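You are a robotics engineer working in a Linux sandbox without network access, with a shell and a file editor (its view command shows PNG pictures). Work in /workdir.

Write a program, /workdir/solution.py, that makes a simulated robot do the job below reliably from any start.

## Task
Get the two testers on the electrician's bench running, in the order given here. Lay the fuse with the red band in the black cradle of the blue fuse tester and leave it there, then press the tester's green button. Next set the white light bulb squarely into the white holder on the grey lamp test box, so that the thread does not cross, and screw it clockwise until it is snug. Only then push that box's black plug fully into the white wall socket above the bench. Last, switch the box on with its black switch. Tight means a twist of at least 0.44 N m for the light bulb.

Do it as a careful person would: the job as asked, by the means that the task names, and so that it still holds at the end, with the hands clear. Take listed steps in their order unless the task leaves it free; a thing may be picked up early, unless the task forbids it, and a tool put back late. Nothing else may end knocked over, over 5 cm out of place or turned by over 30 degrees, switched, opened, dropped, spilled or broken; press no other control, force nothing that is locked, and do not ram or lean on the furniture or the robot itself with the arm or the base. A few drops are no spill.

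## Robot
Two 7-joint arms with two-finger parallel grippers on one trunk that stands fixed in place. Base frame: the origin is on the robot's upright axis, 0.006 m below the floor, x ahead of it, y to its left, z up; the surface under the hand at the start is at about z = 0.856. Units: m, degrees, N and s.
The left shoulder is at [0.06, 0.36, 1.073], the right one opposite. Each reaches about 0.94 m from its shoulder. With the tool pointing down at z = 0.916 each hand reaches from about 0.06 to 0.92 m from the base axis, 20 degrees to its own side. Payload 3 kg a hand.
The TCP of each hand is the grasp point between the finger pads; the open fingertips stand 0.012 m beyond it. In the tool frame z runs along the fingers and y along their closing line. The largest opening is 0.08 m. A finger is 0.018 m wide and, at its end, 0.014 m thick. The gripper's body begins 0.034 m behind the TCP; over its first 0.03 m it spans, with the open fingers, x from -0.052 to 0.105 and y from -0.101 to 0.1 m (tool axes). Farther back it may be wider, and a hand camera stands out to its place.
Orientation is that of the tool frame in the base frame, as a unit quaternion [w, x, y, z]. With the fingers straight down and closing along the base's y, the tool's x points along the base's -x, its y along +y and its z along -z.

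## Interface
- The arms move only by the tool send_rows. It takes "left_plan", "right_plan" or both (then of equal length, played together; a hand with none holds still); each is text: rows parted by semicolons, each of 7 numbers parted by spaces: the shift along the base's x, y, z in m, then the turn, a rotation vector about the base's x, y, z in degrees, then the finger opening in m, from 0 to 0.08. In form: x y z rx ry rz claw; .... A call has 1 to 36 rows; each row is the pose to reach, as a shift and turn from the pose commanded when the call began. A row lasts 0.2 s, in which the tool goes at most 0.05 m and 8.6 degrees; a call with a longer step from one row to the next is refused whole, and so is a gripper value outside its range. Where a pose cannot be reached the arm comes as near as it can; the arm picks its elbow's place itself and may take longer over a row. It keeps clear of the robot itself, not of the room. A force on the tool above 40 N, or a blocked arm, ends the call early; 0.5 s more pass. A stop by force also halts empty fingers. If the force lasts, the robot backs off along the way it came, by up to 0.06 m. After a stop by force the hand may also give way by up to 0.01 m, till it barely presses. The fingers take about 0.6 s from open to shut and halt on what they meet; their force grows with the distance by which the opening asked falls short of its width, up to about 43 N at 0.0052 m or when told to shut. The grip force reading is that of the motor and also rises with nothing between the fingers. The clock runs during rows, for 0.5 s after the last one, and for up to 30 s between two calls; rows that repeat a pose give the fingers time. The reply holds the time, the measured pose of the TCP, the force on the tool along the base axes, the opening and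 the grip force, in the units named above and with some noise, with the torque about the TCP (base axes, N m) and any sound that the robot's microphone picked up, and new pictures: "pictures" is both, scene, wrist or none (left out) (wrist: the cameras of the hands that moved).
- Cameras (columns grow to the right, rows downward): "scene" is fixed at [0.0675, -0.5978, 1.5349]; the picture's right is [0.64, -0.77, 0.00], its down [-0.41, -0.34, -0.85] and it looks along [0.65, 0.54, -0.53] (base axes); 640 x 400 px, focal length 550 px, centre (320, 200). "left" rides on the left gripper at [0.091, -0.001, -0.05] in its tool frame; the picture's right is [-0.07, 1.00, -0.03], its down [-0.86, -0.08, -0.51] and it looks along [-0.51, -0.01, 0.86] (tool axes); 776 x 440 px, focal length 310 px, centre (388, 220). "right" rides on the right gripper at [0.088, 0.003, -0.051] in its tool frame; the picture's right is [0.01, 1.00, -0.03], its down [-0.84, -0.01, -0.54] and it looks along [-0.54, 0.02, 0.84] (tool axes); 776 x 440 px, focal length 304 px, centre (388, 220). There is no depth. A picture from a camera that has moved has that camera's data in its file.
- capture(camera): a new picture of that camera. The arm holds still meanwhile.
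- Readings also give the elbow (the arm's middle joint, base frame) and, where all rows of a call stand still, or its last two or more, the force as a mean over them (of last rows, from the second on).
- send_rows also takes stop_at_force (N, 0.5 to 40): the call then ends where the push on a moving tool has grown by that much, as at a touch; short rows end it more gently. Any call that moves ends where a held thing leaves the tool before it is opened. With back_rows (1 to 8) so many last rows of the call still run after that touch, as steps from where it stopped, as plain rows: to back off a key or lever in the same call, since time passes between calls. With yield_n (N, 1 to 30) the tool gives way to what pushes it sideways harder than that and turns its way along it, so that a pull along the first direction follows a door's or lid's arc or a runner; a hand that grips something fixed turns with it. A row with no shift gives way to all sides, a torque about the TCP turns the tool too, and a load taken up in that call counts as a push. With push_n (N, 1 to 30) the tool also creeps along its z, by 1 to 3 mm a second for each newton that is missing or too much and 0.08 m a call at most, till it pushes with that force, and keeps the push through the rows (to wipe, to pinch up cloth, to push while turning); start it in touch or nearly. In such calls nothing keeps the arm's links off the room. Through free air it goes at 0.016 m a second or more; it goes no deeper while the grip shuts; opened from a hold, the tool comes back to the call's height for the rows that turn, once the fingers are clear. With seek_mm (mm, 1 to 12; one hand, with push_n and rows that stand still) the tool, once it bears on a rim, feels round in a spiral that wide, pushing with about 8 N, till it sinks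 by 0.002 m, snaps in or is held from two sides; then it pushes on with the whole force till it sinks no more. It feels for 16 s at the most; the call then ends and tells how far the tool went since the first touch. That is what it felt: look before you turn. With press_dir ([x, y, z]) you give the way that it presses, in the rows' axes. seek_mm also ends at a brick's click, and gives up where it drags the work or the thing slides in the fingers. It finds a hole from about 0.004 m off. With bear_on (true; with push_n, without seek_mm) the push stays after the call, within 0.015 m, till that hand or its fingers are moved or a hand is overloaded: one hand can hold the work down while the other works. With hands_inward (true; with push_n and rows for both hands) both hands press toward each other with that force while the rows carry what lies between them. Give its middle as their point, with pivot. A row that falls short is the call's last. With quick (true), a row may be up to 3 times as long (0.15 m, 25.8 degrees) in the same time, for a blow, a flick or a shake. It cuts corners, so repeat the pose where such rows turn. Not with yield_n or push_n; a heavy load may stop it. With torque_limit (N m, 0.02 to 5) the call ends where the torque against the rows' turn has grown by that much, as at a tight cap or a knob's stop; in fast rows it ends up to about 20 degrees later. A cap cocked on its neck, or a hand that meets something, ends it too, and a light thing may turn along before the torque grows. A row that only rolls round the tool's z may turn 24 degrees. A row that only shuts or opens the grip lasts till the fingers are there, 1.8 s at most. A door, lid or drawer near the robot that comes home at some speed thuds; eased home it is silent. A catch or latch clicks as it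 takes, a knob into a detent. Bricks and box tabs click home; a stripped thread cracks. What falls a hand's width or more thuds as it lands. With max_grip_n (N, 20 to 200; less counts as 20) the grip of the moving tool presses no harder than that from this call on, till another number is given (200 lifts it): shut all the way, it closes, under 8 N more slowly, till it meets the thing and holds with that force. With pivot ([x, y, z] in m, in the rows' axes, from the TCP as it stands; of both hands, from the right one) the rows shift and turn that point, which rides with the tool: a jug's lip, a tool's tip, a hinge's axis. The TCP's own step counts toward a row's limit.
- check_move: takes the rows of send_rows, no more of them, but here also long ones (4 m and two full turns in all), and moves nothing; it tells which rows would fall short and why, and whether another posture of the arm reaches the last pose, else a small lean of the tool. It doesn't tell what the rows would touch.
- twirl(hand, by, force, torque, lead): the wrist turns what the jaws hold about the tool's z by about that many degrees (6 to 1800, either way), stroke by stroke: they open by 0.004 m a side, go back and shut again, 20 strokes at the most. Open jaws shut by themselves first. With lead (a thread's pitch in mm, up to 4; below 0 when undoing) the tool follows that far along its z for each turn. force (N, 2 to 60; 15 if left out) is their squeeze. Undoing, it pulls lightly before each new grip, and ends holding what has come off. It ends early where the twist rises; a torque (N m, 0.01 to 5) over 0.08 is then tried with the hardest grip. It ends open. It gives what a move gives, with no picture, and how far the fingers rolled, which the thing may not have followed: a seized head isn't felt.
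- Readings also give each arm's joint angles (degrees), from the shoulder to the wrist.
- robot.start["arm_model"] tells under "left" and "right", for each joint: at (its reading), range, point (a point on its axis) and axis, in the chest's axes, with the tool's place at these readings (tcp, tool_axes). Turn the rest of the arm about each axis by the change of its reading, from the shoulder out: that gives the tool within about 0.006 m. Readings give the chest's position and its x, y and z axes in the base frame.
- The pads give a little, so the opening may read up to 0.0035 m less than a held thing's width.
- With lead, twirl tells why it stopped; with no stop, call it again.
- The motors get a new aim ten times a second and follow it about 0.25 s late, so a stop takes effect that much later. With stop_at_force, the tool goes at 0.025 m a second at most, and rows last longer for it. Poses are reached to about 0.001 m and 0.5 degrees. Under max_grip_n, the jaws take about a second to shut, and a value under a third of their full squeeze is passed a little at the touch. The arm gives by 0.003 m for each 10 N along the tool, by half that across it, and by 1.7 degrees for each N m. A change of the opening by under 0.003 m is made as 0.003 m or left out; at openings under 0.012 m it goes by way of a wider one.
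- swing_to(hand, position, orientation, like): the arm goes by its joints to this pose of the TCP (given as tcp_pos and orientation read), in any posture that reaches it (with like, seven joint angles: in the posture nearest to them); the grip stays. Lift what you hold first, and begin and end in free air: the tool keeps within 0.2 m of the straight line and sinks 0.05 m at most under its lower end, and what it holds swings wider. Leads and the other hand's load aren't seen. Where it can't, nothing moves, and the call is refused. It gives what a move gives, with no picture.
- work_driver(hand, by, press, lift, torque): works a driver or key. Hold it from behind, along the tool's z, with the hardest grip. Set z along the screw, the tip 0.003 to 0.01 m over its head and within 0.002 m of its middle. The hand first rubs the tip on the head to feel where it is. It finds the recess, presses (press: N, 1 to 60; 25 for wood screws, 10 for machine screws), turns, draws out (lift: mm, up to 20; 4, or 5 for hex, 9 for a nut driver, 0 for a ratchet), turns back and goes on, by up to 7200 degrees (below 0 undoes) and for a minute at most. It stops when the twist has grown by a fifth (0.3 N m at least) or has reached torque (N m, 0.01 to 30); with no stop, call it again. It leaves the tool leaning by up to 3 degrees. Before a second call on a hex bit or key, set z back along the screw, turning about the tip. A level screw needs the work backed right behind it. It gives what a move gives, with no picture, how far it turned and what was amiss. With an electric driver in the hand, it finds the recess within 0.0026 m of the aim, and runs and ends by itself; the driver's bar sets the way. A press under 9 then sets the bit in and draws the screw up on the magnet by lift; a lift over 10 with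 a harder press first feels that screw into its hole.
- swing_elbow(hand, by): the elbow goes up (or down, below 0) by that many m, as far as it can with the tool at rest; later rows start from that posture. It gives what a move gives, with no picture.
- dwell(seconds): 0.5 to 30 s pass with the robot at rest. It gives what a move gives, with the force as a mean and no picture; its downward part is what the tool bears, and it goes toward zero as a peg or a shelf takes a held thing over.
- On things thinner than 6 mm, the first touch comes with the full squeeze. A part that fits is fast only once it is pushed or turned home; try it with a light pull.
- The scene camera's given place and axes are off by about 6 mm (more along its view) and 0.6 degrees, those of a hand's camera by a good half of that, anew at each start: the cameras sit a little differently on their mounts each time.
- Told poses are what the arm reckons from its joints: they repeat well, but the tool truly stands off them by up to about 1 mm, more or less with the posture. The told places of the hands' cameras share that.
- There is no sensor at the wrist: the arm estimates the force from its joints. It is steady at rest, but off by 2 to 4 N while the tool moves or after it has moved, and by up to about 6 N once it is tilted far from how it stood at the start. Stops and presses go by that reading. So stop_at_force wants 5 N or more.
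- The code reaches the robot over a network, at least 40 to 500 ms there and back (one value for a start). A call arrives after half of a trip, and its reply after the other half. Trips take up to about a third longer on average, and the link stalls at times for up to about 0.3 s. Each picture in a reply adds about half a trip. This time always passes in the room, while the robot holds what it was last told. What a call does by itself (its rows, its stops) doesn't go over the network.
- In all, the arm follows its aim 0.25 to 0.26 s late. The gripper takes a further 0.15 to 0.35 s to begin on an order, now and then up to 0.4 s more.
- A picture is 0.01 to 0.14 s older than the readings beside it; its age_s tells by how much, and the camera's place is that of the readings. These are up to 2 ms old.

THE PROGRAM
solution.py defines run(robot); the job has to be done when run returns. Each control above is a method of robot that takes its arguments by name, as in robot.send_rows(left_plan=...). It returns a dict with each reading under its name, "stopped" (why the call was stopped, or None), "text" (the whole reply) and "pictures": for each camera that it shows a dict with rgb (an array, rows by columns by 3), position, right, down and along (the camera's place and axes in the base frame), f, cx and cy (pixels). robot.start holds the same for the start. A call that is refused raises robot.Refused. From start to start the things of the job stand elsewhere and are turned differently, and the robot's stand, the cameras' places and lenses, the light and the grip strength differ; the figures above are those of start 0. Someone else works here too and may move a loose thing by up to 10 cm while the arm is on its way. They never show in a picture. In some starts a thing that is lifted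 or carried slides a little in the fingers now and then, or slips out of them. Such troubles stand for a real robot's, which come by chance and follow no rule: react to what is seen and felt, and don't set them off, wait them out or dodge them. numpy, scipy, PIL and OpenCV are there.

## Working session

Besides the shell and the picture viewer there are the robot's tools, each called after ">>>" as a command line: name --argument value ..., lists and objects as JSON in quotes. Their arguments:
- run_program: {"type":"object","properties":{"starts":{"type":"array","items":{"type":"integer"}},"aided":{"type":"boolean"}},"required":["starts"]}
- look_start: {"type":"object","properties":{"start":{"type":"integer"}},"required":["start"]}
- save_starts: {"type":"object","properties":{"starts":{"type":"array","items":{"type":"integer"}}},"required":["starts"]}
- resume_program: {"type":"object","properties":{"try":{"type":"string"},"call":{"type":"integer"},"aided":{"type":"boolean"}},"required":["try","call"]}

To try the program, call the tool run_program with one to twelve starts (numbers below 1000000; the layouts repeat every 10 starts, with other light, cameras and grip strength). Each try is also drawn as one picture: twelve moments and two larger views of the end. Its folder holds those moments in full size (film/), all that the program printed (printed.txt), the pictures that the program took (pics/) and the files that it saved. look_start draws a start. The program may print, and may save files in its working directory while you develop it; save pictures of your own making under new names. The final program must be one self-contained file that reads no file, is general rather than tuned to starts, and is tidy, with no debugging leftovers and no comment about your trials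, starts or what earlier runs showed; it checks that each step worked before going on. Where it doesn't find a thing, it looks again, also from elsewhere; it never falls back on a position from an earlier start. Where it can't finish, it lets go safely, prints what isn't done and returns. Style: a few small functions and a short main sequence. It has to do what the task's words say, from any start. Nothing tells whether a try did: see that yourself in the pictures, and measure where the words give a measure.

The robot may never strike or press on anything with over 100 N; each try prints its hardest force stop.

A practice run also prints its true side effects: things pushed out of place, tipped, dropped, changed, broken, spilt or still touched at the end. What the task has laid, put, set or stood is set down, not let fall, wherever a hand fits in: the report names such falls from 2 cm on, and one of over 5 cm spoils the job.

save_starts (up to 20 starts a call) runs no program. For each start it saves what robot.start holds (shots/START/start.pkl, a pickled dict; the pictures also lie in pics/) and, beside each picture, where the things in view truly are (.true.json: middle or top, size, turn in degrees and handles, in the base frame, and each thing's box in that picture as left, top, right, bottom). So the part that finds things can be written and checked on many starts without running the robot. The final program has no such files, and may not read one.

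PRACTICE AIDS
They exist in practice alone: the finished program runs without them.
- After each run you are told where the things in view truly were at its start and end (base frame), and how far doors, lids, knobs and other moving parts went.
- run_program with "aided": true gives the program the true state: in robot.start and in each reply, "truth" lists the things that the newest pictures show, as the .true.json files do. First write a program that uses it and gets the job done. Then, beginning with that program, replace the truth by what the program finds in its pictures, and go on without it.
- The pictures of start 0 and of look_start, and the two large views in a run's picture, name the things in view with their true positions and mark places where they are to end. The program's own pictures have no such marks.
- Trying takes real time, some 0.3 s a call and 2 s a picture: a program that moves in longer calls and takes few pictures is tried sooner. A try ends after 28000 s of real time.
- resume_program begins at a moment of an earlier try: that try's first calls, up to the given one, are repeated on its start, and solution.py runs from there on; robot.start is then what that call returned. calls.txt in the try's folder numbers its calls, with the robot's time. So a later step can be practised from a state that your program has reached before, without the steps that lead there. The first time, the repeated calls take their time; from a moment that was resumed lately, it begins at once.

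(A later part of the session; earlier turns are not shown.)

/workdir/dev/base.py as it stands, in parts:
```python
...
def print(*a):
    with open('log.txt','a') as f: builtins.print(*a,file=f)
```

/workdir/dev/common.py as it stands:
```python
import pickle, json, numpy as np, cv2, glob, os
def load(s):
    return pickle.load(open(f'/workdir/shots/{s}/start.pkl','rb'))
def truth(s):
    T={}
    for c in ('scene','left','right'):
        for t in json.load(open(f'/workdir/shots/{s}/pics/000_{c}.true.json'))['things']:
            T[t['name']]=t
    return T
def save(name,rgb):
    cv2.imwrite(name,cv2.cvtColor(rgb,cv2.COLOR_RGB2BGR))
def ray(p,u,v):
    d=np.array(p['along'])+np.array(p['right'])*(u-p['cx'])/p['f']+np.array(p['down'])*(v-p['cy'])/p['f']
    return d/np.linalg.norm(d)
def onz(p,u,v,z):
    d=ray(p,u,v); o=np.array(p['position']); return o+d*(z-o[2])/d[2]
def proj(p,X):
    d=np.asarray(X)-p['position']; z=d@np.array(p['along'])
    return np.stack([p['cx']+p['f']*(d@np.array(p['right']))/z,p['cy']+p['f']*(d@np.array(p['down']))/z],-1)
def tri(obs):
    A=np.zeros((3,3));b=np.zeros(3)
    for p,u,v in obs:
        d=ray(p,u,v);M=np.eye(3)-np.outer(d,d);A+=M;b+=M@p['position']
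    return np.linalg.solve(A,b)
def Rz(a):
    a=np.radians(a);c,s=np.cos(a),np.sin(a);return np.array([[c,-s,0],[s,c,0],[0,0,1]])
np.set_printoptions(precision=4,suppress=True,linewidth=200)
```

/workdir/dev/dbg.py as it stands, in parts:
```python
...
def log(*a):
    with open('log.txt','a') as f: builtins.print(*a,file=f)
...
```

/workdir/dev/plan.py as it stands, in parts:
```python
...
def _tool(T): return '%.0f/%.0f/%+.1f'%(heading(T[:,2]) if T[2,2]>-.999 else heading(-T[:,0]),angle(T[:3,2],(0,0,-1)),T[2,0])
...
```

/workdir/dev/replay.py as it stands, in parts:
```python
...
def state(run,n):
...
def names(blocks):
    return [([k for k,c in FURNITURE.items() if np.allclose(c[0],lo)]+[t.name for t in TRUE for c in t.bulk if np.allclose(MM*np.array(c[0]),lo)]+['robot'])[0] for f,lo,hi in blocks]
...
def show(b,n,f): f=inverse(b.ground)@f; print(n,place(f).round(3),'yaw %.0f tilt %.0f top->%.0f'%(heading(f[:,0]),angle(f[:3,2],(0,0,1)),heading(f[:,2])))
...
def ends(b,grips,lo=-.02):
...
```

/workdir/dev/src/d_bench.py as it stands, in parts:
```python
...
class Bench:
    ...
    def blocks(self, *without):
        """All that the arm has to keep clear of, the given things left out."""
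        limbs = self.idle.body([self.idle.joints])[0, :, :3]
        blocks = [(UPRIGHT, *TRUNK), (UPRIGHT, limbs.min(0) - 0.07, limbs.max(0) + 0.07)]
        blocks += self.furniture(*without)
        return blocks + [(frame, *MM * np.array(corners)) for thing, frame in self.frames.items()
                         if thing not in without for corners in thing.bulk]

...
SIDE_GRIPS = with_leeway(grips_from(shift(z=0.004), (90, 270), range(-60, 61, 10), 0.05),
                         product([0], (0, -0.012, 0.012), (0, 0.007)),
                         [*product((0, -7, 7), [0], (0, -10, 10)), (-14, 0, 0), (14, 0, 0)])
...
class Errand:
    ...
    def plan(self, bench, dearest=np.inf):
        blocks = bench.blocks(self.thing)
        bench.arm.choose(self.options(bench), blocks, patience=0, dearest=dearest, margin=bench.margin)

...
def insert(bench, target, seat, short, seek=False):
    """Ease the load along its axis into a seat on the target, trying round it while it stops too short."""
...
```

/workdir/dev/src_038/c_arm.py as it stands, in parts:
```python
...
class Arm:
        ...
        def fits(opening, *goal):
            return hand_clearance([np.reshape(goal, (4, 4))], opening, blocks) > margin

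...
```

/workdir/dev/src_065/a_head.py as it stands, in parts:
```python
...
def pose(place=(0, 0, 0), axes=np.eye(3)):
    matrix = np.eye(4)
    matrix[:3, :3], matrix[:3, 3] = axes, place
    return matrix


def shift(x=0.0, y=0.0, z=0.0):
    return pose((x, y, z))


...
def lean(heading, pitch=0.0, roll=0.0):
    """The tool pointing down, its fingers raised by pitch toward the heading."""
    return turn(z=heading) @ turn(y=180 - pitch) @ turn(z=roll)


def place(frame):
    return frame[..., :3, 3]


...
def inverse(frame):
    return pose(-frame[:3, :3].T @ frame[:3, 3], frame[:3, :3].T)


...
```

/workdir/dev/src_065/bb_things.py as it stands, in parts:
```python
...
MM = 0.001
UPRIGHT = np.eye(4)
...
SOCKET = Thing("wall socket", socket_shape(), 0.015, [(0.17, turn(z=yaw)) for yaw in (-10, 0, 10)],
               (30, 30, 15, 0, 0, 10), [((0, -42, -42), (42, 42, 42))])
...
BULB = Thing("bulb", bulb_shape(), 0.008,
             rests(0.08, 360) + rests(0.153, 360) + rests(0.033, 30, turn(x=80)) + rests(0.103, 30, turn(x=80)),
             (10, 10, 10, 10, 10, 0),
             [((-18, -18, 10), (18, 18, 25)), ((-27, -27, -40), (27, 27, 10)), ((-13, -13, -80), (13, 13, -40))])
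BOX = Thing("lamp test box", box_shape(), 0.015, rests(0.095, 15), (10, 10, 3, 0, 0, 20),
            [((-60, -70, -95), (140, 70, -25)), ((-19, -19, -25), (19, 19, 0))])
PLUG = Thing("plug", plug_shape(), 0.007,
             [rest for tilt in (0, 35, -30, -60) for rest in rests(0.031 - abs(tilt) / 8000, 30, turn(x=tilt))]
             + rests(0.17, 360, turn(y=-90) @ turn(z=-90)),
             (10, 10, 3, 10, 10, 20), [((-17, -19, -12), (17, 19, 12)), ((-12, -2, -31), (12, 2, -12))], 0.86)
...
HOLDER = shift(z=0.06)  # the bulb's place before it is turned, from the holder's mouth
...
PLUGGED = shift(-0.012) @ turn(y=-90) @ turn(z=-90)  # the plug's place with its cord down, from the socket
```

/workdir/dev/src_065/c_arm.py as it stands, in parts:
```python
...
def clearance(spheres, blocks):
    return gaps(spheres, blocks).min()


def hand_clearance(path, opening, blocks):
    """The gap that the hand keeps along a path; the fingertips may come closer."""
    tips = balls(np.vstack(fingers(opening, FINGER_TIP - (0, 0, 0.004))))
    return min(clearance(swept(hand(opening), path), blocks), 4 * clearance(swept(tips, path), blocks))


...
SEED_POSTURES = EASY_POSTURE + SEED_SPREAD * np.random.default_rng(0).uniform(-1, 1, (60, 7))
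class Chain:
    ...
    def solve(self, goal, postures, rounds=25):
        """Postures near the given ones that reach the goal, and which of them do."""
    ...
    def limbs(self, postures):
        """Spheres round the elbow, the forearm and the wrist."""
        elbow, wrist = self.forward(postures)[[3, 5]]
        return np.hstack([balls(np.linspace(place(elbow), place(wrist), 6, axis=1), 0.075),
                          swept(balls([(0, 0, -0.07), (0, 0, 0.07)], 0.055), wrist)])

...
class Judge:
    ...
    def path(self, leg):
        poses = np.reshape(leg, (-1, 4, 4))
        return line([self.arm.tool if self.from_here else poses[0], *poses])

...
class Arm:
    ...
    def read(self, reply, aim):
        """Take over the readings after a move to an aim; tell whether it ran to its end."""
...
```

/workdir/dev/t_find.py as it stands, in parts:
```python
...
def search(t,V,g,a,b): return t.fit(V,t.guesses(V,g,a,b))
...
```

```bash
cd /workdir; cat > dev/plugstat.py <<'E'
"""per run: plug grips, routes, seeks, failures"""
import sys,glob,re
for d in sorted(glob.glob('/workdir/runs/*')):
    n=d.split('/')[-1]
    if n<sys.argv[1] or len(sys.argv)>2 and n>sys.argv[2]: continue
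    try: t=open(d+'/log.txt').read()
    except: continue
    if '## plug_in' not in t: continue
    t=t[t.index('## plug_in'):].split('## switch_on')[0]; o=[]; w=None
    for l in t.splitlines():
        if m:=re.search(r'slide .* w (\S+)',l):
            x=round(float(m[1])*1000)
            if x!=w: o.append('w%d'%x); w=x
        elif 'seek_mm' in l: o.append('s' if l[0]=='!' else 'S')
        elif '## set_down' in l: o.append('DOWN'); w=None
        elif 'FAILED' in l: o.append('['+l[-14:].strip()+']')
        elif "'push_n': 30" in l: o.append('r'+'!'*('snap' in l))
        elif "'force': 38" in l: o.append('P'+'!'*('snap' in l))
        elif m:=re.search(r'rigour (\S+)',l):
            if float(m[1])<.5 and w: o.append('r'+m[1][1:])
    print(n[:3],n[9:],' '.join(o))
E
python3 dev/plugstat.py 059
```

```text
059 14 w54 DOWN w54 s r!
059 27 [ot in the hand] [s no clear way] [s no clear way] [s no clear way] [s no clear way]
059 4 w36 s r!
059 7 w40 s r!
060 100 w36 S S S S S S S [he wall socket] DOWN w36 S S S S S S S [he wall socket] DOWN w36 S S S S S S S [he wall socket] DOWN w36 S S S S S S S [he wall socket] DOWN w36 S S S S S S S [he wall socket] DOWN
060 101 w36 s r!
060 102 w36 DOWN w36 DOWN w36 DOWN [s no clear way] w36 DOWN w36 DOWN w36 DOWN [s no clear way] w36 DOWN w36 DOWN w36 DOWN [s no clear way] w36 DOWN w36 DOWN w36 DOWN [s no clear way] w36 DOWN w36 DOWN w36 DOWN [s no clear way]
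060 103 w36 s w35 r!
060 104 w53 DOWN w54 s r!
060 105 w36 s r!
060 106 [s no clear way] w39 s w38 r r
060 108 w38 r.48 w37 s r r [s no clear way] [s no clear way] [s no clear way] r.33 r.48 [s no clear way] [s no clear way]
060 109 w53 DOWN w40 s r!
060 27 w40 s r!
061 100 w36 s r!
061 102 w40 s r r
061 107 w40 s r!
061 108 w38 s r r
061 110 w36 s r!
064 111 w37 w36 s r!
064 112 w40 s r r
064 113 w36 s r!
064 114 w54 DOWN w54 s r!
064 115 w36 s r!
064 117 w40 s r!
064 118 w36 [s no clear way] DOWN [s no clear way] w53 s r!
064 119 w54 DOWN w40 s r!
065 117 w40 s r r!
066 116 w38 w36 [s no clear way] DOWN [s no clear way] w40 S s r r [s not fully in] w36 S r r [s not fully in] w37 w36 s S S S S S S [he wall socket] DOWN w36 s r!
066 120 w36 s r!
066 121 w37 s r r
066 122 w40 s r r
066 123 w36 s r!
066 124 w54 DOWN w54 s r!
066 125 w36 s r!
066 126 w36 [s no clear way] DOWN w40 s r r
066 127 w40 s s s S s S S [he wall socket] DOWN [s no clear way] [s no clear way] [s no clear way] [s no clear way] [s no clear way] [s no clear way] [s no clear way]
066 129 w54 DOWN w40 s r!
067 128 w38 r.38 w36 [s no clear way] DOWN [ere to be seen] [ere to be seen] [ere to be seen]
```

```bash
cd /workdir; cat dev/replay.py; for r in 064_start118 066_start116 066_start126; do A='## plug_in' W=130 dev/lg $r 'FAILED|chose|fit plug|held|slide|allows' | head -16; done
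```

```text
"""bench state of a run at a fit index, and reasons why options fail"""
import sys; sys.path.insert(0,'/workdir/dev')
import plan
from plan import *
from collections import Counter
def state(run,n):
    d=glob.glob('/workdir/runs/%s*'%run)[0]; F=pickle.load(open(d+'/fits.pkl','rb')); L=pickle.load(open(d+'/log.pkl','rb'))
    TH={t.name:t for t in vars(plan).values() if isinstance(t,Thing)}; b=Bench(Fake())
    for kind,name,fr,V in F[:n+1]:
        if kind=='fit' and 'yellow' not in name and 'blue' not in name: b.frames[TH[name]]=fr
        if kind=='fit' and name=='wall socket': b.ground=raised(fr,-.17)
    r=L[V[-1][0]]['reply']
    for a in(b.arm,b.idle): a.read(r,UPRIGHT)
    TRUE.update(b.frames); return b,F
def names(blocks):
    return [([k for k,c in FURNITURE.items() if np.allclose(c[0],lo)]+[t.name for t in TRUE for c in t.bulk if np.allclose(MM*np.array(c[0]),lo)]+['robot'])[0] for f,lo,hi in blocks]
def reasons(arm,O,blocks,here=False,top=12):
    ex={}; N=names(blocks)
    for o in O:
        path=line([arm.tool if here else o.poses[0],*o.poses]); g=hand_clearance(o.poses,o.opening,blocks)
        if g>-.005: g=hand_clearance(path,o.opening,blocks)
        if g<-.005 and not here: continue
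        key='%s>%s'%(plan._tool(o.poses[1]),plan._tool(o.poses[-1]))
        if g<.003: k='hand %s %.0f'%(N[np.argmin([hand_clearance(path,o.opening,[b]) for b in blocks])],g*1000)
        else:
            S,ok=arm.chain.solve(o.poses[0],SEED_POSTURES); S=[arm.joints] if here else S[ok]
            for n in range(2,len(o.poses)+1):
                P=arm.chain.follow(line([path[0],*o.poses[:n]]),S) if len(S) else []
                if not len(P): break
            if not len(P): k='lost%d'%(n-1) if len(S) else 'unreach'
            else:
                c=np.array([[clearance(arm.chain.limbs(p),[b]) for b in blocks] for p in P]); i=c.min(1).argmax()
                k='%s %d/%d limb %s %.0f gap %.0f'%('OK' if c[i].min()>.005 else 'no',(c.min(1)>.005).sum(),len(P),N[c[i].argmin()],c[i].min()*1000,g*1000)
        ex.setdefault(key,Counter())[k]+=1
    for k,v in sorted(ex.items(),key=lambda e:-sum(s[:2] in('OK','no') for s in e[1]))[:top]: print(' ',k,dict(v.most_common(5)))
def fresh(name):
    G,F=case(name); b=Bench(Fake()); b.ground=G; TRUE.update({vars(plan)[k]:G@v for k,v in F.items()}); TRUE[SOCKET]=G@shift(z=.17); b.frames=dict(TRUE)
    for a in(b.arm,b.idle): a.move(rest_pose(a))
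    return b
def show(b,n,f): f=inverse(b.ground)@f; print(n,place(f).round(3),'yaw %.0f tilt %.0f top->%.0f'%(heading(f[:,0]),angle(f[:3,2],(0,0,1)),heading(f[:,2])))
def perpose(arm,O,blocks,top=10):
    N=names(blocks); R=[]
    for o in O:
        segs=[line([a,a,c]) for a,c in zip(o.poses,o.poses[1:])]; g=[hand_clearance(p,o.opening,blocks) for p in segs]; R.append((min(g),o,g,segs))
    seen=Counter()
    for m,o,g,segs in sorted(R,key=lambda e:-e[0]):
        key='%s>%s'%(plan._tool(o.poses[1]),plan._tool(o.poses[-1])); seen[key]+=1
        if seen[key]>1: continue
        if len(seen)>top: break
        S,ok=arm.chain.solve(o.poses[-1],SEED_POSTURES); L=max([clearance(arm.chain.limbs([s]),blocks) for s in S[ok]],default=-1)
        S,ok=arm.chain.solve(o.poses[0],SEED_POSTURES); L0=max([clearance(arm.chain.limbs([s]),blocks) for s in S[ok]],default=-1)
        print('  c%.1f'%o.cost,key,'limbs %.0f %.0f'%(L0*1000,L*1000),[('%.0f'%(x*1000))+(N[np.argmin([hand_clearance(p,o.opening,[k]) for k in blocks])][:6] if x<.004 else '') for x,p in zip(g,segs)])
def ends(b,grips,lo=-.02):
    e=Errand(PLUG,grips,[]); bl=b.blocks(PLUG); N=names(bl); home=b.frames[SOCKET]@PLUGGED; seen=set()
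    for g in list(e.free_grips(b))[::-1]:
        k=plan._tool(home@g.hold)
        if k in seen: continue
        seen.add(k); out=[]; m=1
        for T in (g.poses[1],home@shift(z=.005)@g.hold,home@shift(z=.028)@g.hold):
            S,ok=b.arm.chain.solve(T,SEED_POSTURES); c=np.array([[clearance(b.arm.chain.limbs([s]),[x]) for x in bl] for s in S[ok]]); h=[hand_clearance([T],.05,[x]) for x in bl]; m=min(m,*h)
            out.append('%.0f %s '%(1000*min(h),N[np.argmin(h)][:6])+('/ %.0f %s'%(1000*c.min(1).max(),N[c[c.min(1).argmax()].argmin()][:6]) if ok.any() else 'unreach'))
        if m>lo: print('  ',plan._tool(g.poses[1]),k,out)
=== 064_start118
#28 [165] fit plug sup 0.59 ev 113 err [1. 0. 1.1] yaw 112 tilt 1.1 (true 113 1)
. allows True
. allows True
. allows True
. allows True
# chose cost 5.5 11/42/0.6 -> 5/50/-0.8 gap 8 13 open 0.050
#30 [174] held plug sup 0.56 ev 21 err [-0.2 0.4 -2.2] yaw 116 tilt 12.4 (true 115 15)
# slide [0. 2.9 -0.2] [-7. 0.2 -9.9] w 0.036
#! FAILED the right hand finds no clear way
#31 [175] held plug sup 0.57 ev 21 err [-0.1 0.4 -1.8] yaw 116 tilt 12.5 (true 115 15)
# slide [0.3 0. -0.3] [-0.1 0.1 -0.1] w 0.036
# chose cost 0.5 22/40/0.6 -> 22/40/0.6 gap 14 open 0.046
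# chose cost 0.5 22/40/0.6 -> 22/40/0.6 gap 14 open 0.046
#32 [178] held plug sup 0.55 ev 20 err [0.1 1.1 -1.8] yaw 112 tilt 0.3 (true 112 4)
# slide [0.4 -0.1 -0.1] [0. 0.2 -0.] w 0.036
=== 066_start116
#35 [177] fit plug sup 0.68 ev 147 err [0.5 0.2 -0.7] yaw -92 tilt 2.5 (true -90 1)
. allows True
. allows True
. allows True
. allows True
# chose cost 1.8 90/12/0.0 -> 11/90/-1.0 gap 8 8 open 0.050
#37 [185] held plug sup 0.47 ev 16 err [0.1 0.4 1.2] yaw -91 tilt 1.9 (true -91 1)
# slide [0.3 1.2 -0.9] [-0.7 0.1 0.2] w 0.0385
# chose cost 0.0 10/90/-1.0 -> 10/90/-1.0 gap 9 open 0.049
# chose cost 0.0 10/90/-1.0 -> 10/90/-1.0 gap 9 open 0.049
#38 [193] held plug sup 0.46 ev 15 err [-1.2 0.9 -1.2] yaw -81 tilt 88.9 (true -83 88)
# slide [0.9 -0.2 2.7] [-12.5 1. 0.2] w 0.0357
#! FAILED the right hand finds no clear way
#39 [194] held plug sup 0.51 ev 20 err [-1.1 0.4 -0.3] yaw -81 tilt 88.2 (true -83 88)
# slide [0. 0.5 0.2] [-0.1 0.7 0.5] w 0.0357
=== 066_start126
#27 [153] fit plug sup 0.64 ev 127 err [0.1 -0.7 -0.3] yaw -90 tilt 0.7 (true -91 1)
. allows True
. allows True
. allows True
. allows True
# chose cost 2.2 56/17/-0.2 -> 11/100/-1.0 gap 14 8 open 0.050
#29 [161] held plug sup 0.36 ev 4 err [-0.5 -0.5 0.8] yaw -89 tilt 12.7 (true -89 8)
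# slide [1.3 0.2 1.4] [-13.2 -0.4 0.2] w 0.0365
#! FAILED the right hand finds no clear way
#30 [162] held plug sup 0.49 ev 13 err [-2.2 -0.8 0.5] yaw -88 tilt 9.6 (true -89 8)
# slide [1.4 0.3 0.] [3.1 2.1 -1.3] w 0.0365
# chose cost 0.2 18/12/-0.2 -> 18/12/-0.2 gap 37 open 0.046
# chose cost 0.2 18/12/-0.2 -> 18/12/-0.2 gap 37 open 0.046
#31 [165] held plug sup 0.39 ev 6 err [-3.3 -0.8 -0.1] yaw -91 tilt 3.8 (true -92 7)
# slide [-0. -0. 0.5] [-3.7 -0.6 1.] w 0.0358
```

```bash
cd /workdir; cat > /tmp/q.py <<'E'
import sys; sys.path.insert(0,'/workdir/dev')
from replay import *
for run,n in (('064_start118',30),('066_start116',38),('066_start126',29),('066_start122',30),('067_start128',16)):
    if run[:3]=='067':
        b,_=state('066_start128',24); F=pickle.load(open('runs/067_start128/fits.pkl','rb')); L=pickle.load(open('runs/067_start128/log.pkl','rb')); b.arm.read(L[F[n][3][-1][0]]['reply'],UPRIGHT)
    else: b,F=state(run,n)
    b.frames[BULB]=b.frames[BOX]@HOLDER; print(run,F[n][:2]); show(b,'box',b.frames[BOX]); show(b,'plug',b.frames[PLUG])
    grip=inverse(F[n][2])@b.arm.tool; home=b.frames[SOCKET]@PLUGGED; P=home@[shift(z=.028),shift(z=.005)]@grip; bl=b.blocks(PLUG); N=names(bl)
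    S,ok=b.arm.chain.solve(P[0],SEED_POSTURES); c=np.array([[clearance(b.arm.chain.limbs([s]),[x]) for x in bl] for s in S[ok]])
    print(plan._tool(P[0]),[(k,round(1000*float(g))) for k,x in zip(N,bl) if (g:=hand_clearance(P,.046,[x]))<.02], ok.sum(), ok.any() and ('%.0f'%(1000*c.min(1).max()),N[c[c.min(1).argmax()].argmin()]))
    for d in (-.03,-.02,.02,.03):
        bb=[(pose(d*b.ground[:3,1])@b.frames[BULB],*MM*np.array(c)) for c in BULB.bulk]; print('  dy',d,'%.0f'%(1000*hand_clearance(P,.046,bb)),end='')
    print(); ends(b,[v[:1] for v in SIDE_GRIPS],-.04)
E
python3 /tmp/q.py
```

```text
064_start118 ('held', 'plug')
box [-0.171  0.038  0.095] yaw 11 tilt 0 top->0
plug [-0.032  0.184  0.031] yaw 116 tilt 1 top->175
-4/50/-0.8 [('lamp test box', 20), ('bulb', 1), ('bulb', -9), ('bulb', 9)] 42 ('46', 'bulb')
  dy -0.03 -36  dy -0.02 -29  dy 0.02 11  dy 0.03 20
066_start116 ('held', 'plug')
box [-0.163  0.115  0.095] yaw 3 tilt 0 top->0
plug [-0.081 -0.015  0.031] yaw -88 tilt 2 top->84
-3/91/-1.0 [('bulb', -1), ('bulb', -10)] 0 False
  dy -0.03 -15  dy -0.02 -15  dy 0.02 10  dy 0.03 20
066_start126 ('held', 'plug')
box [-0.161  0.116  0.095] yaw 3 tilt 0 top->0
plug [-0.081 -0.014  0.03 ] yaw -87 tilt 1 top->22
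-2/100/-1.0 [('bulb', -1), ('bulb', -10)] 17 ('22', 'parts bin')
  dy -0.03 -18  dy -0.02 -19  dy 0.02 10  dy 0.03 20
066_start122 ('held', 'plug')
box [-0.16   0.084  0.096] yaw -171 tilt 0 top->0
plug [-0.098 -0.185  0.031] yaw -134 tilt 1 top->-103
23/90/+0.0 [('wall socket', 12), ('bulb', 18), ('bulb', 9)] 39 ('73', 'bulb')
  dy -0.03 -17  dy -0.02 -11  dy 0.02 29  dy 0.03 38
   127/20/-0.3 -7/70/+0.9 ['26 back w unreach', '-26 bulb / 100 bulb', '-29 bulb / 104 bulb']
   126/10/-0.2 -7/80/+1.0 ['43 back w / 94 side w', '-25 bulb unreach', '-29 bulb unreach']
   129/1/-0.0 -7/90/+1.0 ['51 back w / 112 bulb', '-24 bulb unreach', '-27 bulb unreach']
   -47/10/+0.2 -7/100/+1.0 ['52 bench / 102 bulb', '-15 lamp t / 48 bulb', '-18 bulb / 56 bulb']
   -49/20/+0.3 -7/110/+0.9 ['50 bench / 83 parts ', '-39 lamp t / 34 bulb', '-38 lamp t / 36 lamp t']
   -49/20/-0.3 -7/110/-0.9 ['47 bench / 84 parts ', '-39 lamp t / 24 bulb', '-38 lamp t / 36 lamp t']
   -47/10/-0.2 -7/100/-1.0 ['52 bench / 103 bulb', '-0 bulb / 42 bulb', '-18 bulb / 55 bulb']
   -51/1/+0.0 -7/90/-1.0 ['54 bench / 111 side w', '0 bulb unreach', '-15 bulb unreach']
   126/10/+0.2 -7/80/-1.0 ['46 back w / 94 wall s', '6 bulb unreach', '-10 bulb unreach']
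   127/20/+0.3 -7/70/-0.9 ['26 back w unreach', '16 bulb / 99 bulb', '5 bulb / 103 parts ']
067_start128 ('held', 'plug')
box [-0.172  0.039  0.095] yaw 10 tilt 0 top->0
plug [-0.032  0.181  0.031] yaw 113 tilt 3 top->41
-3/50/-0.8 [('bulb', 3), ('bulb', -7), ('bulb', 11)] 40 ('45', 'bulb')
  dy -0.03 -36  dy -0.02 -27  dy 0.02 13  dy 0.03 22
```

```bash
cd /workdir; grep -l "\-22, -210" dev/src_*/c_arm.py; grep -h "WIDEST_ANGLES =" dev/src_*/c_arm.py | uniq -c; cat > /tmp/q2.py <<'E'
import sys; sys.path.insert(0,'/workdir/dev')
from replay import *
b,F=state('066_start116',38); ch=b.arm.chain; print(np.degrees([ch.low,ch.high]).round())
home=b.frames[SOCKET]@PLUGGED
for lo in (-22,-28,-33):
  ch.low[5]=np.radians(lo); print(lo)
  for h in (-15,-7,0,7):
    row=[]
    for p in (70,75,80,85,90,95,100):
        c=[]
        for back in (.028,.005,-.005):
            S,ok=ch.solve(pose(place(home@shift(z=back+.004)))@lean(h,p,90),SEED_POSTURES); c.append(ok.sum())
        row.append('%2d/%2d/%2d'%tuple(c))
    print('  ',h,*row,sep='\t')
E
python3 /tmp/q2.py; python3 - <<'E'
import glob,pickle,numpy as np,re
lo=[]
for f in glob.glob('/workdir/runs/0*/log.pkl')[:0]: pass
E
grep -h "joint" /workdir/runs/066_start116/calls.txt | head -2; grep -ih "refus" runs/0[3-6]*/log.txt | cut -c1-230 | sed 's/^[^ ]* //' | sort | uniq -c | sort -rn | head
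```

```text
dev/src_060/c_arm.py
dev/src_062/c_arm.py
dev/src_065/c_arm.py
      6 WIDEST_ANGLES = np.radians([118, 95, 135, 163, 180, 150, 210])
      3 WIDEST_ANGLES = np.radians([(-118, -95, -135, 0, -180, -22, -210), (118, 95, 135, 163, 180, 150, 210)])
[[-118.  -95. -135.    6. -164.  -22. -209.]
 [ 118.   95.  135.  163.  164.  150.  119.]]
-22
  	-15	34/36/34	33/32/33	11/13/14	 0/ 0/ 0	 0/ 0/ 0	14/14/13	31/32/32
  	-7	35/37/37	35/34/34	 0/ 0/ 0	 0/ 0/ 0	 0/ 0/ 0	 0/ 0/ 0	30/30/30
  	0	37/37/36	38/37/35	 0/ 0/ 0	 0/ 0/ 0	 0/ 0/ 0	 0/ 0/ 0	37/38/36
  	7	38/37/37	39/39/38	28/29/30	29/30/29	28/29/28	28/28/28	39/28/27
-28
  	-15	34/36/34	33/32/33	11/13/14	 0/ 0/ 0	 0/ 0/ 0	14/14/13	31/32/32
  	-7	35/37/37	35/34/34	 0/ 0/ 0	 0/ 0/ 0	 0/ 0/ 0	 0/ 0/ 0	30/30/30
  	0	37/37/36	38/37/35	 0/ 0/ 0	 0/ 0/ 0	 0/ 0/ 0	 0/ 0/ 0	37/38/36
  	7	38/37/37	38/38/38	28/29/30	29/30/29	28/29/28	28/28/28	39/28/27
-33
  	-15	34/36/34	33/32/33	11/13/14	 0/ 0/ 0	 0/ 0/ 0	14/14/13	31/32/32
  	-7	35/37/37	35/34/34	 0/ 0/ 0	 0/ 0/ 0	 0/ 0/ 0	 0/ 0/ 0	30/30/30
  	0	37/37/36	38/37/35	 0/ 0/ 0	 0/ 0/ 0	 0/ 0/ 0	 0/ 0/ 0	37/38/36
  	7	38/37/37	38/38/38	28/29/30	29/30/29	28/29/28	28/28/28	39/28/27
```

```bash
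cd /workdir; cat dev/pp; sed -n 1,200p dev/plan.py | cut -c1-260
```

```text
#!/bin/bash
# usage: dev/pp STEPS cases...   (offline planner on two cores)
s=$1; shift; printf '%s\n' "$@" | timeout ${T:-560} xargs -P2 -n1 python3 /workdir/dev/plan.py $s 2>&1 | grep -v "^ \|^Trace"
"""offline planner test: python3 dev/plan.py STEP[,STEP] START|rN ...   (kinematic fake robot, true frames)"""
import sys,time; sys.path.insert(0,'/workdir/dev')
import os; os.environ['OMP_NUM_THREADS']=os.environ['OPENBLAS_NUM_THREADS']='1'
from common import *
for _f in ('a','b','bb','c','d','e'): exec(open(glob.glob('/workdir/dev/src/%s_*'%_f)[0]).read())
def layouts():
    if os.path.exists('/workdir/dev/layouts.pkl'): return pickle.load(open('/workdir/dev/layouts.pkl','rb'))
    out={}
    for d in glob.glob('/workdir/runs/015*'):
        T=pickle.load(open(d+'/log.pkl','rb'))[-1]['truth']; t=T['lamp test box socket']
        G=pose(t['centre'])@turn(z=t['yaw']+90)@shift(-.011,0,-.17); z=G[2,3]; F={}
        t=T['red fuse']; F['FUSE']=pose(t['centre'])@turn(z=t['yaw'])
        for c in('blue','yellow'): t=T[c+' fuse']; F[c.upper()+'_FUSE']=pose(t['centre'])@turn(z=t['yaw'])
        t=T['fuse cradle']; F['TESTER']=pose(t['top'])@turn(z=t['yaw']+90)@shift(.085,-.046,.008)
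        t=T['light bulb']; F['BULB']=shift(*t['centre'][:2],z+.08)
        t=T['lamp test box']; F['BOX']=pose(t['centre'])@turn(z=t['yaw'])@shift(-.04,0,.0475)
        t=T['lamp test box plug']; F['PLUG']=pose(t['centre'])@turn(z=t['yaw'])@shift(z=.0095)
        out[int(d.split('start')[1])%10]={k:inverse(G)@v for k,v in F.items()}
    pickle.dump(out,open('/workdir/dev/layouts.pkl','wb')); return out
LAY=layouts()
LAY[3]['PLUG']=shift(-.035,.063,.029)@turn(z=118)@turn(x=-12)@turn(y=-4); LAY[4]['PLUG']=LAY[4]['PLUG']@turn(x=21); LAY[7]['PLUG']=LAY[7]['PLUG']@turn(y=-10)
def case(name):
    if name[0]!='r':
        t=truth(name)['lamp test box socket']; F=dict(LAY[int(name)%10])
        return pose(t['centre'])@turn(z=t['yaw']+90)@shift(-.011,0,-.17),F
    r=np.random.default_rng(int(name[1:])); u=r.uniform; yaw=u(-7,7)
    G=shift(u(.79,.92)+yaw*.008,u(-.47,-.36)+yaw*.016,u(.84,.865))@turn(z=yaw); F=dict(LAY[r.integers(10)])
    while True:
        B=shift(u(-.21,-.07),u(.03,.33),.095)@turn(z=u(-180,180) if os.environ.get('ANY') else u(-185,15))@shift(-.04); c=apply(B,lattice((-.06,-.07,0),(.14,.07,0)))
        if c[:,0].max()>.035 or c[:,0].min()<-.315 or c[:,1].max()>.44: continue
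        bl=[(B,*MM*np.array(BOX.bulk[0]))]; ex=apply(B,(.14,0,-.064))
        P=shift(u(-.24,-.02) if u()<.5 else u(-.045,-.02),u(-.2,.3),.031)@turn(z=u(-180,180))@turn(x=r.choice([0,0,u(-20,20)]))
        if clearance(balls([place(P)]),bl)<.045 or not .08<length(place(P)-ex)<.32: continue
        U=shift(u(-.3,-.05),u(-.1,.45),.08)
        if clearance(balls([place(U)-(0,0,.03)]),bl)<.06 or length(place(U-P)[:2])<.09: continue
        F.update(BOX=B,PLUG=P,BULB=U); return G,F
class Fake:
    class Refused(Exception): pass
    def __init__(s):
        s.start=load(0); s.r={k:v for k,v in s.start.items() if k!='pictures'}; s.n=0
        s.ch={d:Chain(s.start['arm_model'][d],pose(s.start['chest position'])) for d in('left','right')}; s.cmd={d:s.ch[d].forward([np.radians(s.r[d+'_joint angles'])])[7,0] for d in s.ch}
        for d in s.ch: s.put(d,np.radians(s.r[d+'_joint angles']))
        s.start=dict(s.r)
    def put(s,d,q,stopped=None):
        T=s.ch[d].forward([q])[7,0]; x,y,z,w=Rotation.from_matrix(T[:3,:3]).as_quat(); s.n+=1
        s.r.update({d+'_joint angles':np.degrees(q),d+'_tcp_pos':place(T),d+'_orientation':[w,x,y,z],'stopped':stopped,'heard':'click snap'}); return s.r
    def swing_to(s,hand,position,orientation,like): s.cmd[hand]=s.ch[hand].forward([np.radians(like)])[7,0]; return s.put(hand,np.radians(like))
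    def send_rows(s,**k):
        d='left' if 'left_plan' in k else 'right'; q=np.radians(s.r[d+'_joint angles']); C=s.cmd[d]
        for row in k[d+'_plan'].split(';'):
            v=np.array(row.split(),float); s.cmd[d]=pose(place(C)+v[:3],(turn(*v[3:6])@C)[:3,:3]); (n,),ok=s.ch[d].solve(s.cmd[d],q[None])
            if not ok.all(): say('SHORT')
            else: q=n
        s.r[d+'_gripper_width']=v[6] or s.w
        return s.put(d,q)
class Done(Exception): pass
OUT=[]
def say(*a): OUT.append(' '.join(map(str,a)))
class V:
    def __init__(s,arm): s.camera=arm.tool@pose(CAMERA)
    def glows(s,m): return any("o30" in o for o in OUT)
Arm.look=lambda a:V(a)
def _tool(T): return '%.0f/%.0f/%+.1f'%(heading(T[:,2]) if T[2,2]>-.999 else heading(-T[:,0]),angle(T[:3,2],(0,0,-1)),T[2,0])
_choose=Arm.choose
def choose(arm,options,blocks,*a,**k):
    t=time.time(); options=list(options); o,q=_choose(arm,options,blocks,*a,**k)
    if len(o.poses)>1 and not k.get('from_here') and 'patience' not in k and not arm.load: say('[c%.1f %s>%s gap%s o%.0f %.0fs]'%(o.cost,_tool(o.poses[1]),_tool([*o.poses,*o.later][-1]),'/'.join('%.0f'%(1000*hand_clearance(line([P[0],*P]),o.opening,blocks)) fo
    return o,q
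Arm.choose=choose; LAST=[]
_route=Arm.route
def route(arm,goal,lack):
    n=[0,1]; t=time.time()
    def l(s,rigour): n[:]=n[0]+1,rigour; return lack(s,rigour)
    try: S=_route(arm,goal,l)
    except Blocked: say('NOROUTE',np.degrees([arm.joints,goal]).round().astype(int).tolist()); raise
    if n[1]<1 or arm.load: say('<%s%d r%.2f s%d d%.0f %.0fs>'%('L' if arm.load else '',*n,len(S),np.abs(goal-arm.joints).sum(),time.time()-t))
    return S
Arm.route=route
TRUE={}
def _fit(thing,views,guesses): return Match(100,.9,TRUE[thing])
Thing.fit=_fit; Thing.guesses=lambda t,*a:[TRUE[t]]
Bench.confirm=lambda b,t,v,*a:b.frames[t]
def check_load(arm): return Match(99,1,arm.tool@inverse(arm.load[1])),None
def insert(bench,target,seat,*a,**k): bench.arm.move(seat@bench.arm.load[1]); raise Done
_let=let_go
def let_go(bench):
    arm=bench.arm; t=arm.load[0]; F=arm.tool@inverse(arm.load[1]); F[2,3]+=bench.ground[2,3]-apply(F,t.shape.samples[:,:3])[:,2].min(); arm.move(F@arm.load[1])
    if t is BOX and length(place(F-TRUE[t]))>.06: R=inverse(TRUE[t])@TRUE[PLUG]; R[0,3]+=.04; TRUE[PLUG]=F@R@shift(z=-.007)@turn(x=-45)
    TRUE[t]=F; F=inverse(bench.ground)@F; say('put',t.name,place(F)[:2].round(2),'%.0f'%heading(F[:,0])); _let(bench)
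_feel=Arm.feel
def feel(arm,goal,force,*a):
    if force==15:
        M=goal@inverse(arm.aim); c=TRUE[BOX]@shift(.04); say('slide %.0fdeg'%heading(M[:,0]),place(inverse(c)@M@c).round(3)[:2])
        for t in(BOX,BULB): TRUE[t]=M@TRUE[t]
    return _feel(arm,goal,force,*a)
Arm.feel=feel
_shed=shed_the_cord
def shed_the_cord(b):
    _shed(b); F=b.arm.tool@inverse(b.arm.load[1]); say('shed %.0f'%bearing(b,F),_tool(b.arm.tool))
def everything(b):
    r=b.arm.robot; b.locate(SOCKET,35,3); b.park(); say('first',r.n)
    for f,w,t,F in((fit_the_bulb,.057,BULB,TRUE[BOX]@HOLDER),(plug_in,.04,PLUG,TRUE[SOCKET]@PLUGGED)):
        r.w=w
        try: f(b)
        except Done: b.arm.load=None; withdraw(b,t); TRUE[t]=b.frames[t]=F
    r.w=.013; switch_on(b)
def test(name,step):
    G,F=case(name); robot=Fake(); b=Bench(robot); b.ground=G; OUT.clear(); LAST.clear()
    TRUE.update({globals()[k]:G@v for k,v in F.items()}); TRUE[SOCKET]=G@shift(z=.17)
    if step in('plug','switch'): TRUE[BULB]=TRUE[BOX]@HOLDER
    if step=='switch': TRUE[PLUG]=TRUE[SOCKET]@PLUGGED
    r=np.random.default_rng(abs(int(name.lstrip('r'))))
    if step=='lying': h,t=BULB.rests[1+r.integers(12)]; TRUE[BULB]=raised(pose(place(TRUE[BULB])),h-.08)@t
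    if step.startswith('rolled'):
        r=np.random.default_rng([int(name.lstrip('r')),int(step[6:])]); step='lying'; b.frames=dict(TRUE); bl=b.blocks(BULB,'bench',FUSE); h,t=BULB.rests[2+r.integers(12)]
        free=lambda M:clearance(balls(apply(M,BULB.shape.samples[::7,:3])),bl)>0 and (inverse(G)@M)[0,3]>-.56 and (inverse(G)@M)[1,3]>-.33
        while True:
            f=r.uniform(); p=place(TRUE[BULB])*f+(1-f)*place(TRUE[BOX])+r.normal(0,.03,3); p[2]=G[2,3]+.031; M=pose(p)@turn(z=r.uniform(0,360))@turn(x=r.choice([78,87]))@turn(z=r.uniform(0,360))
            if free(M): break
        d=pose(apply(turn(z=r.uniform(0,360)),(.002,0,0)))
        for _ in range(r.integers(100)):
            if free(d@M): M=d@M
        TRUE[BULB]=M; TRUE[FUSE]=TRUE[TESTER]@CRADLE; M=inverse(G)@M; say('bulb',place(M)[:2].round(3),'%.0f'%heading(M[:,2]))
    if step.startswith('moved'):
        r=np.random.default_rng([int(name.lstrip('r')),int(step[5:])]); step='fuse'; b.frames=dict(TRUE); bl=b.blocks(FUSE,'bench')
        while True:
            M=pose(apply(turn(z=r.uniform(0,360)),(r.uniform(.04,.1),0,0)))@TRUE[FUSE]@turn(z=r.uniform(-40,40))
            if clearance(balls(apply(M,lattice((-.025,-.009,0),(.025,.009,0),.01))),bl)>.008 and (inverse(G)@M)[0,3]>-.56: break
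        TRUE[FUSE]=M; M=inverse(G)@M; say('fuse',place(M)[:2].round(3),'%.0f'%heading(M[:,0]))
    b.frames=dict(TRUE); robot.w=dict(fuse=.0155,bulb=.057,lying=.057,plug=.04,switch=.013,button=0,room=.04,all=.04)[step]
    for a in(b.arm,b.idle): a.move(rest_pose(a))
    if step=='button': b.use('left')
    f=dict(fuse=lay_the_fuse,button=press_the_button,bulb=fit_the_bulb,lying=fit_the_bulb,plug=plug_in,switch=switch_on,all=everything)[step]
    def g(b):
        try: f(b)
        except Failed as e: import traceback; say('FAILED:',e,[f.name for f in traceback.extract_tb(e.__traceback__)][1:-2]); raise
    t=time.time()
    try: ok=not persist(g,b,int(os.environ.get('A',1)))
    except Done: ok=True
    d=lambda k:'%s(%.2f,%.2f,%.0f)'%(k.lower(),*place(F[k])[:2],heading(F[k][:,0]))
    print('ok ' if ok else 'BAD',name,step,*(map(d,('BOX','PLUG','BULB')) if not ok or os.environ.get('V') else ()),*OUT,'calls',robot.n,'%.0fs'%(time.time()-t),flush=True); return b
if __name__=='__main__':
    for step in sys.argv[1].split(','):
        for n in sys.argv[2:]: test(n,step)
```

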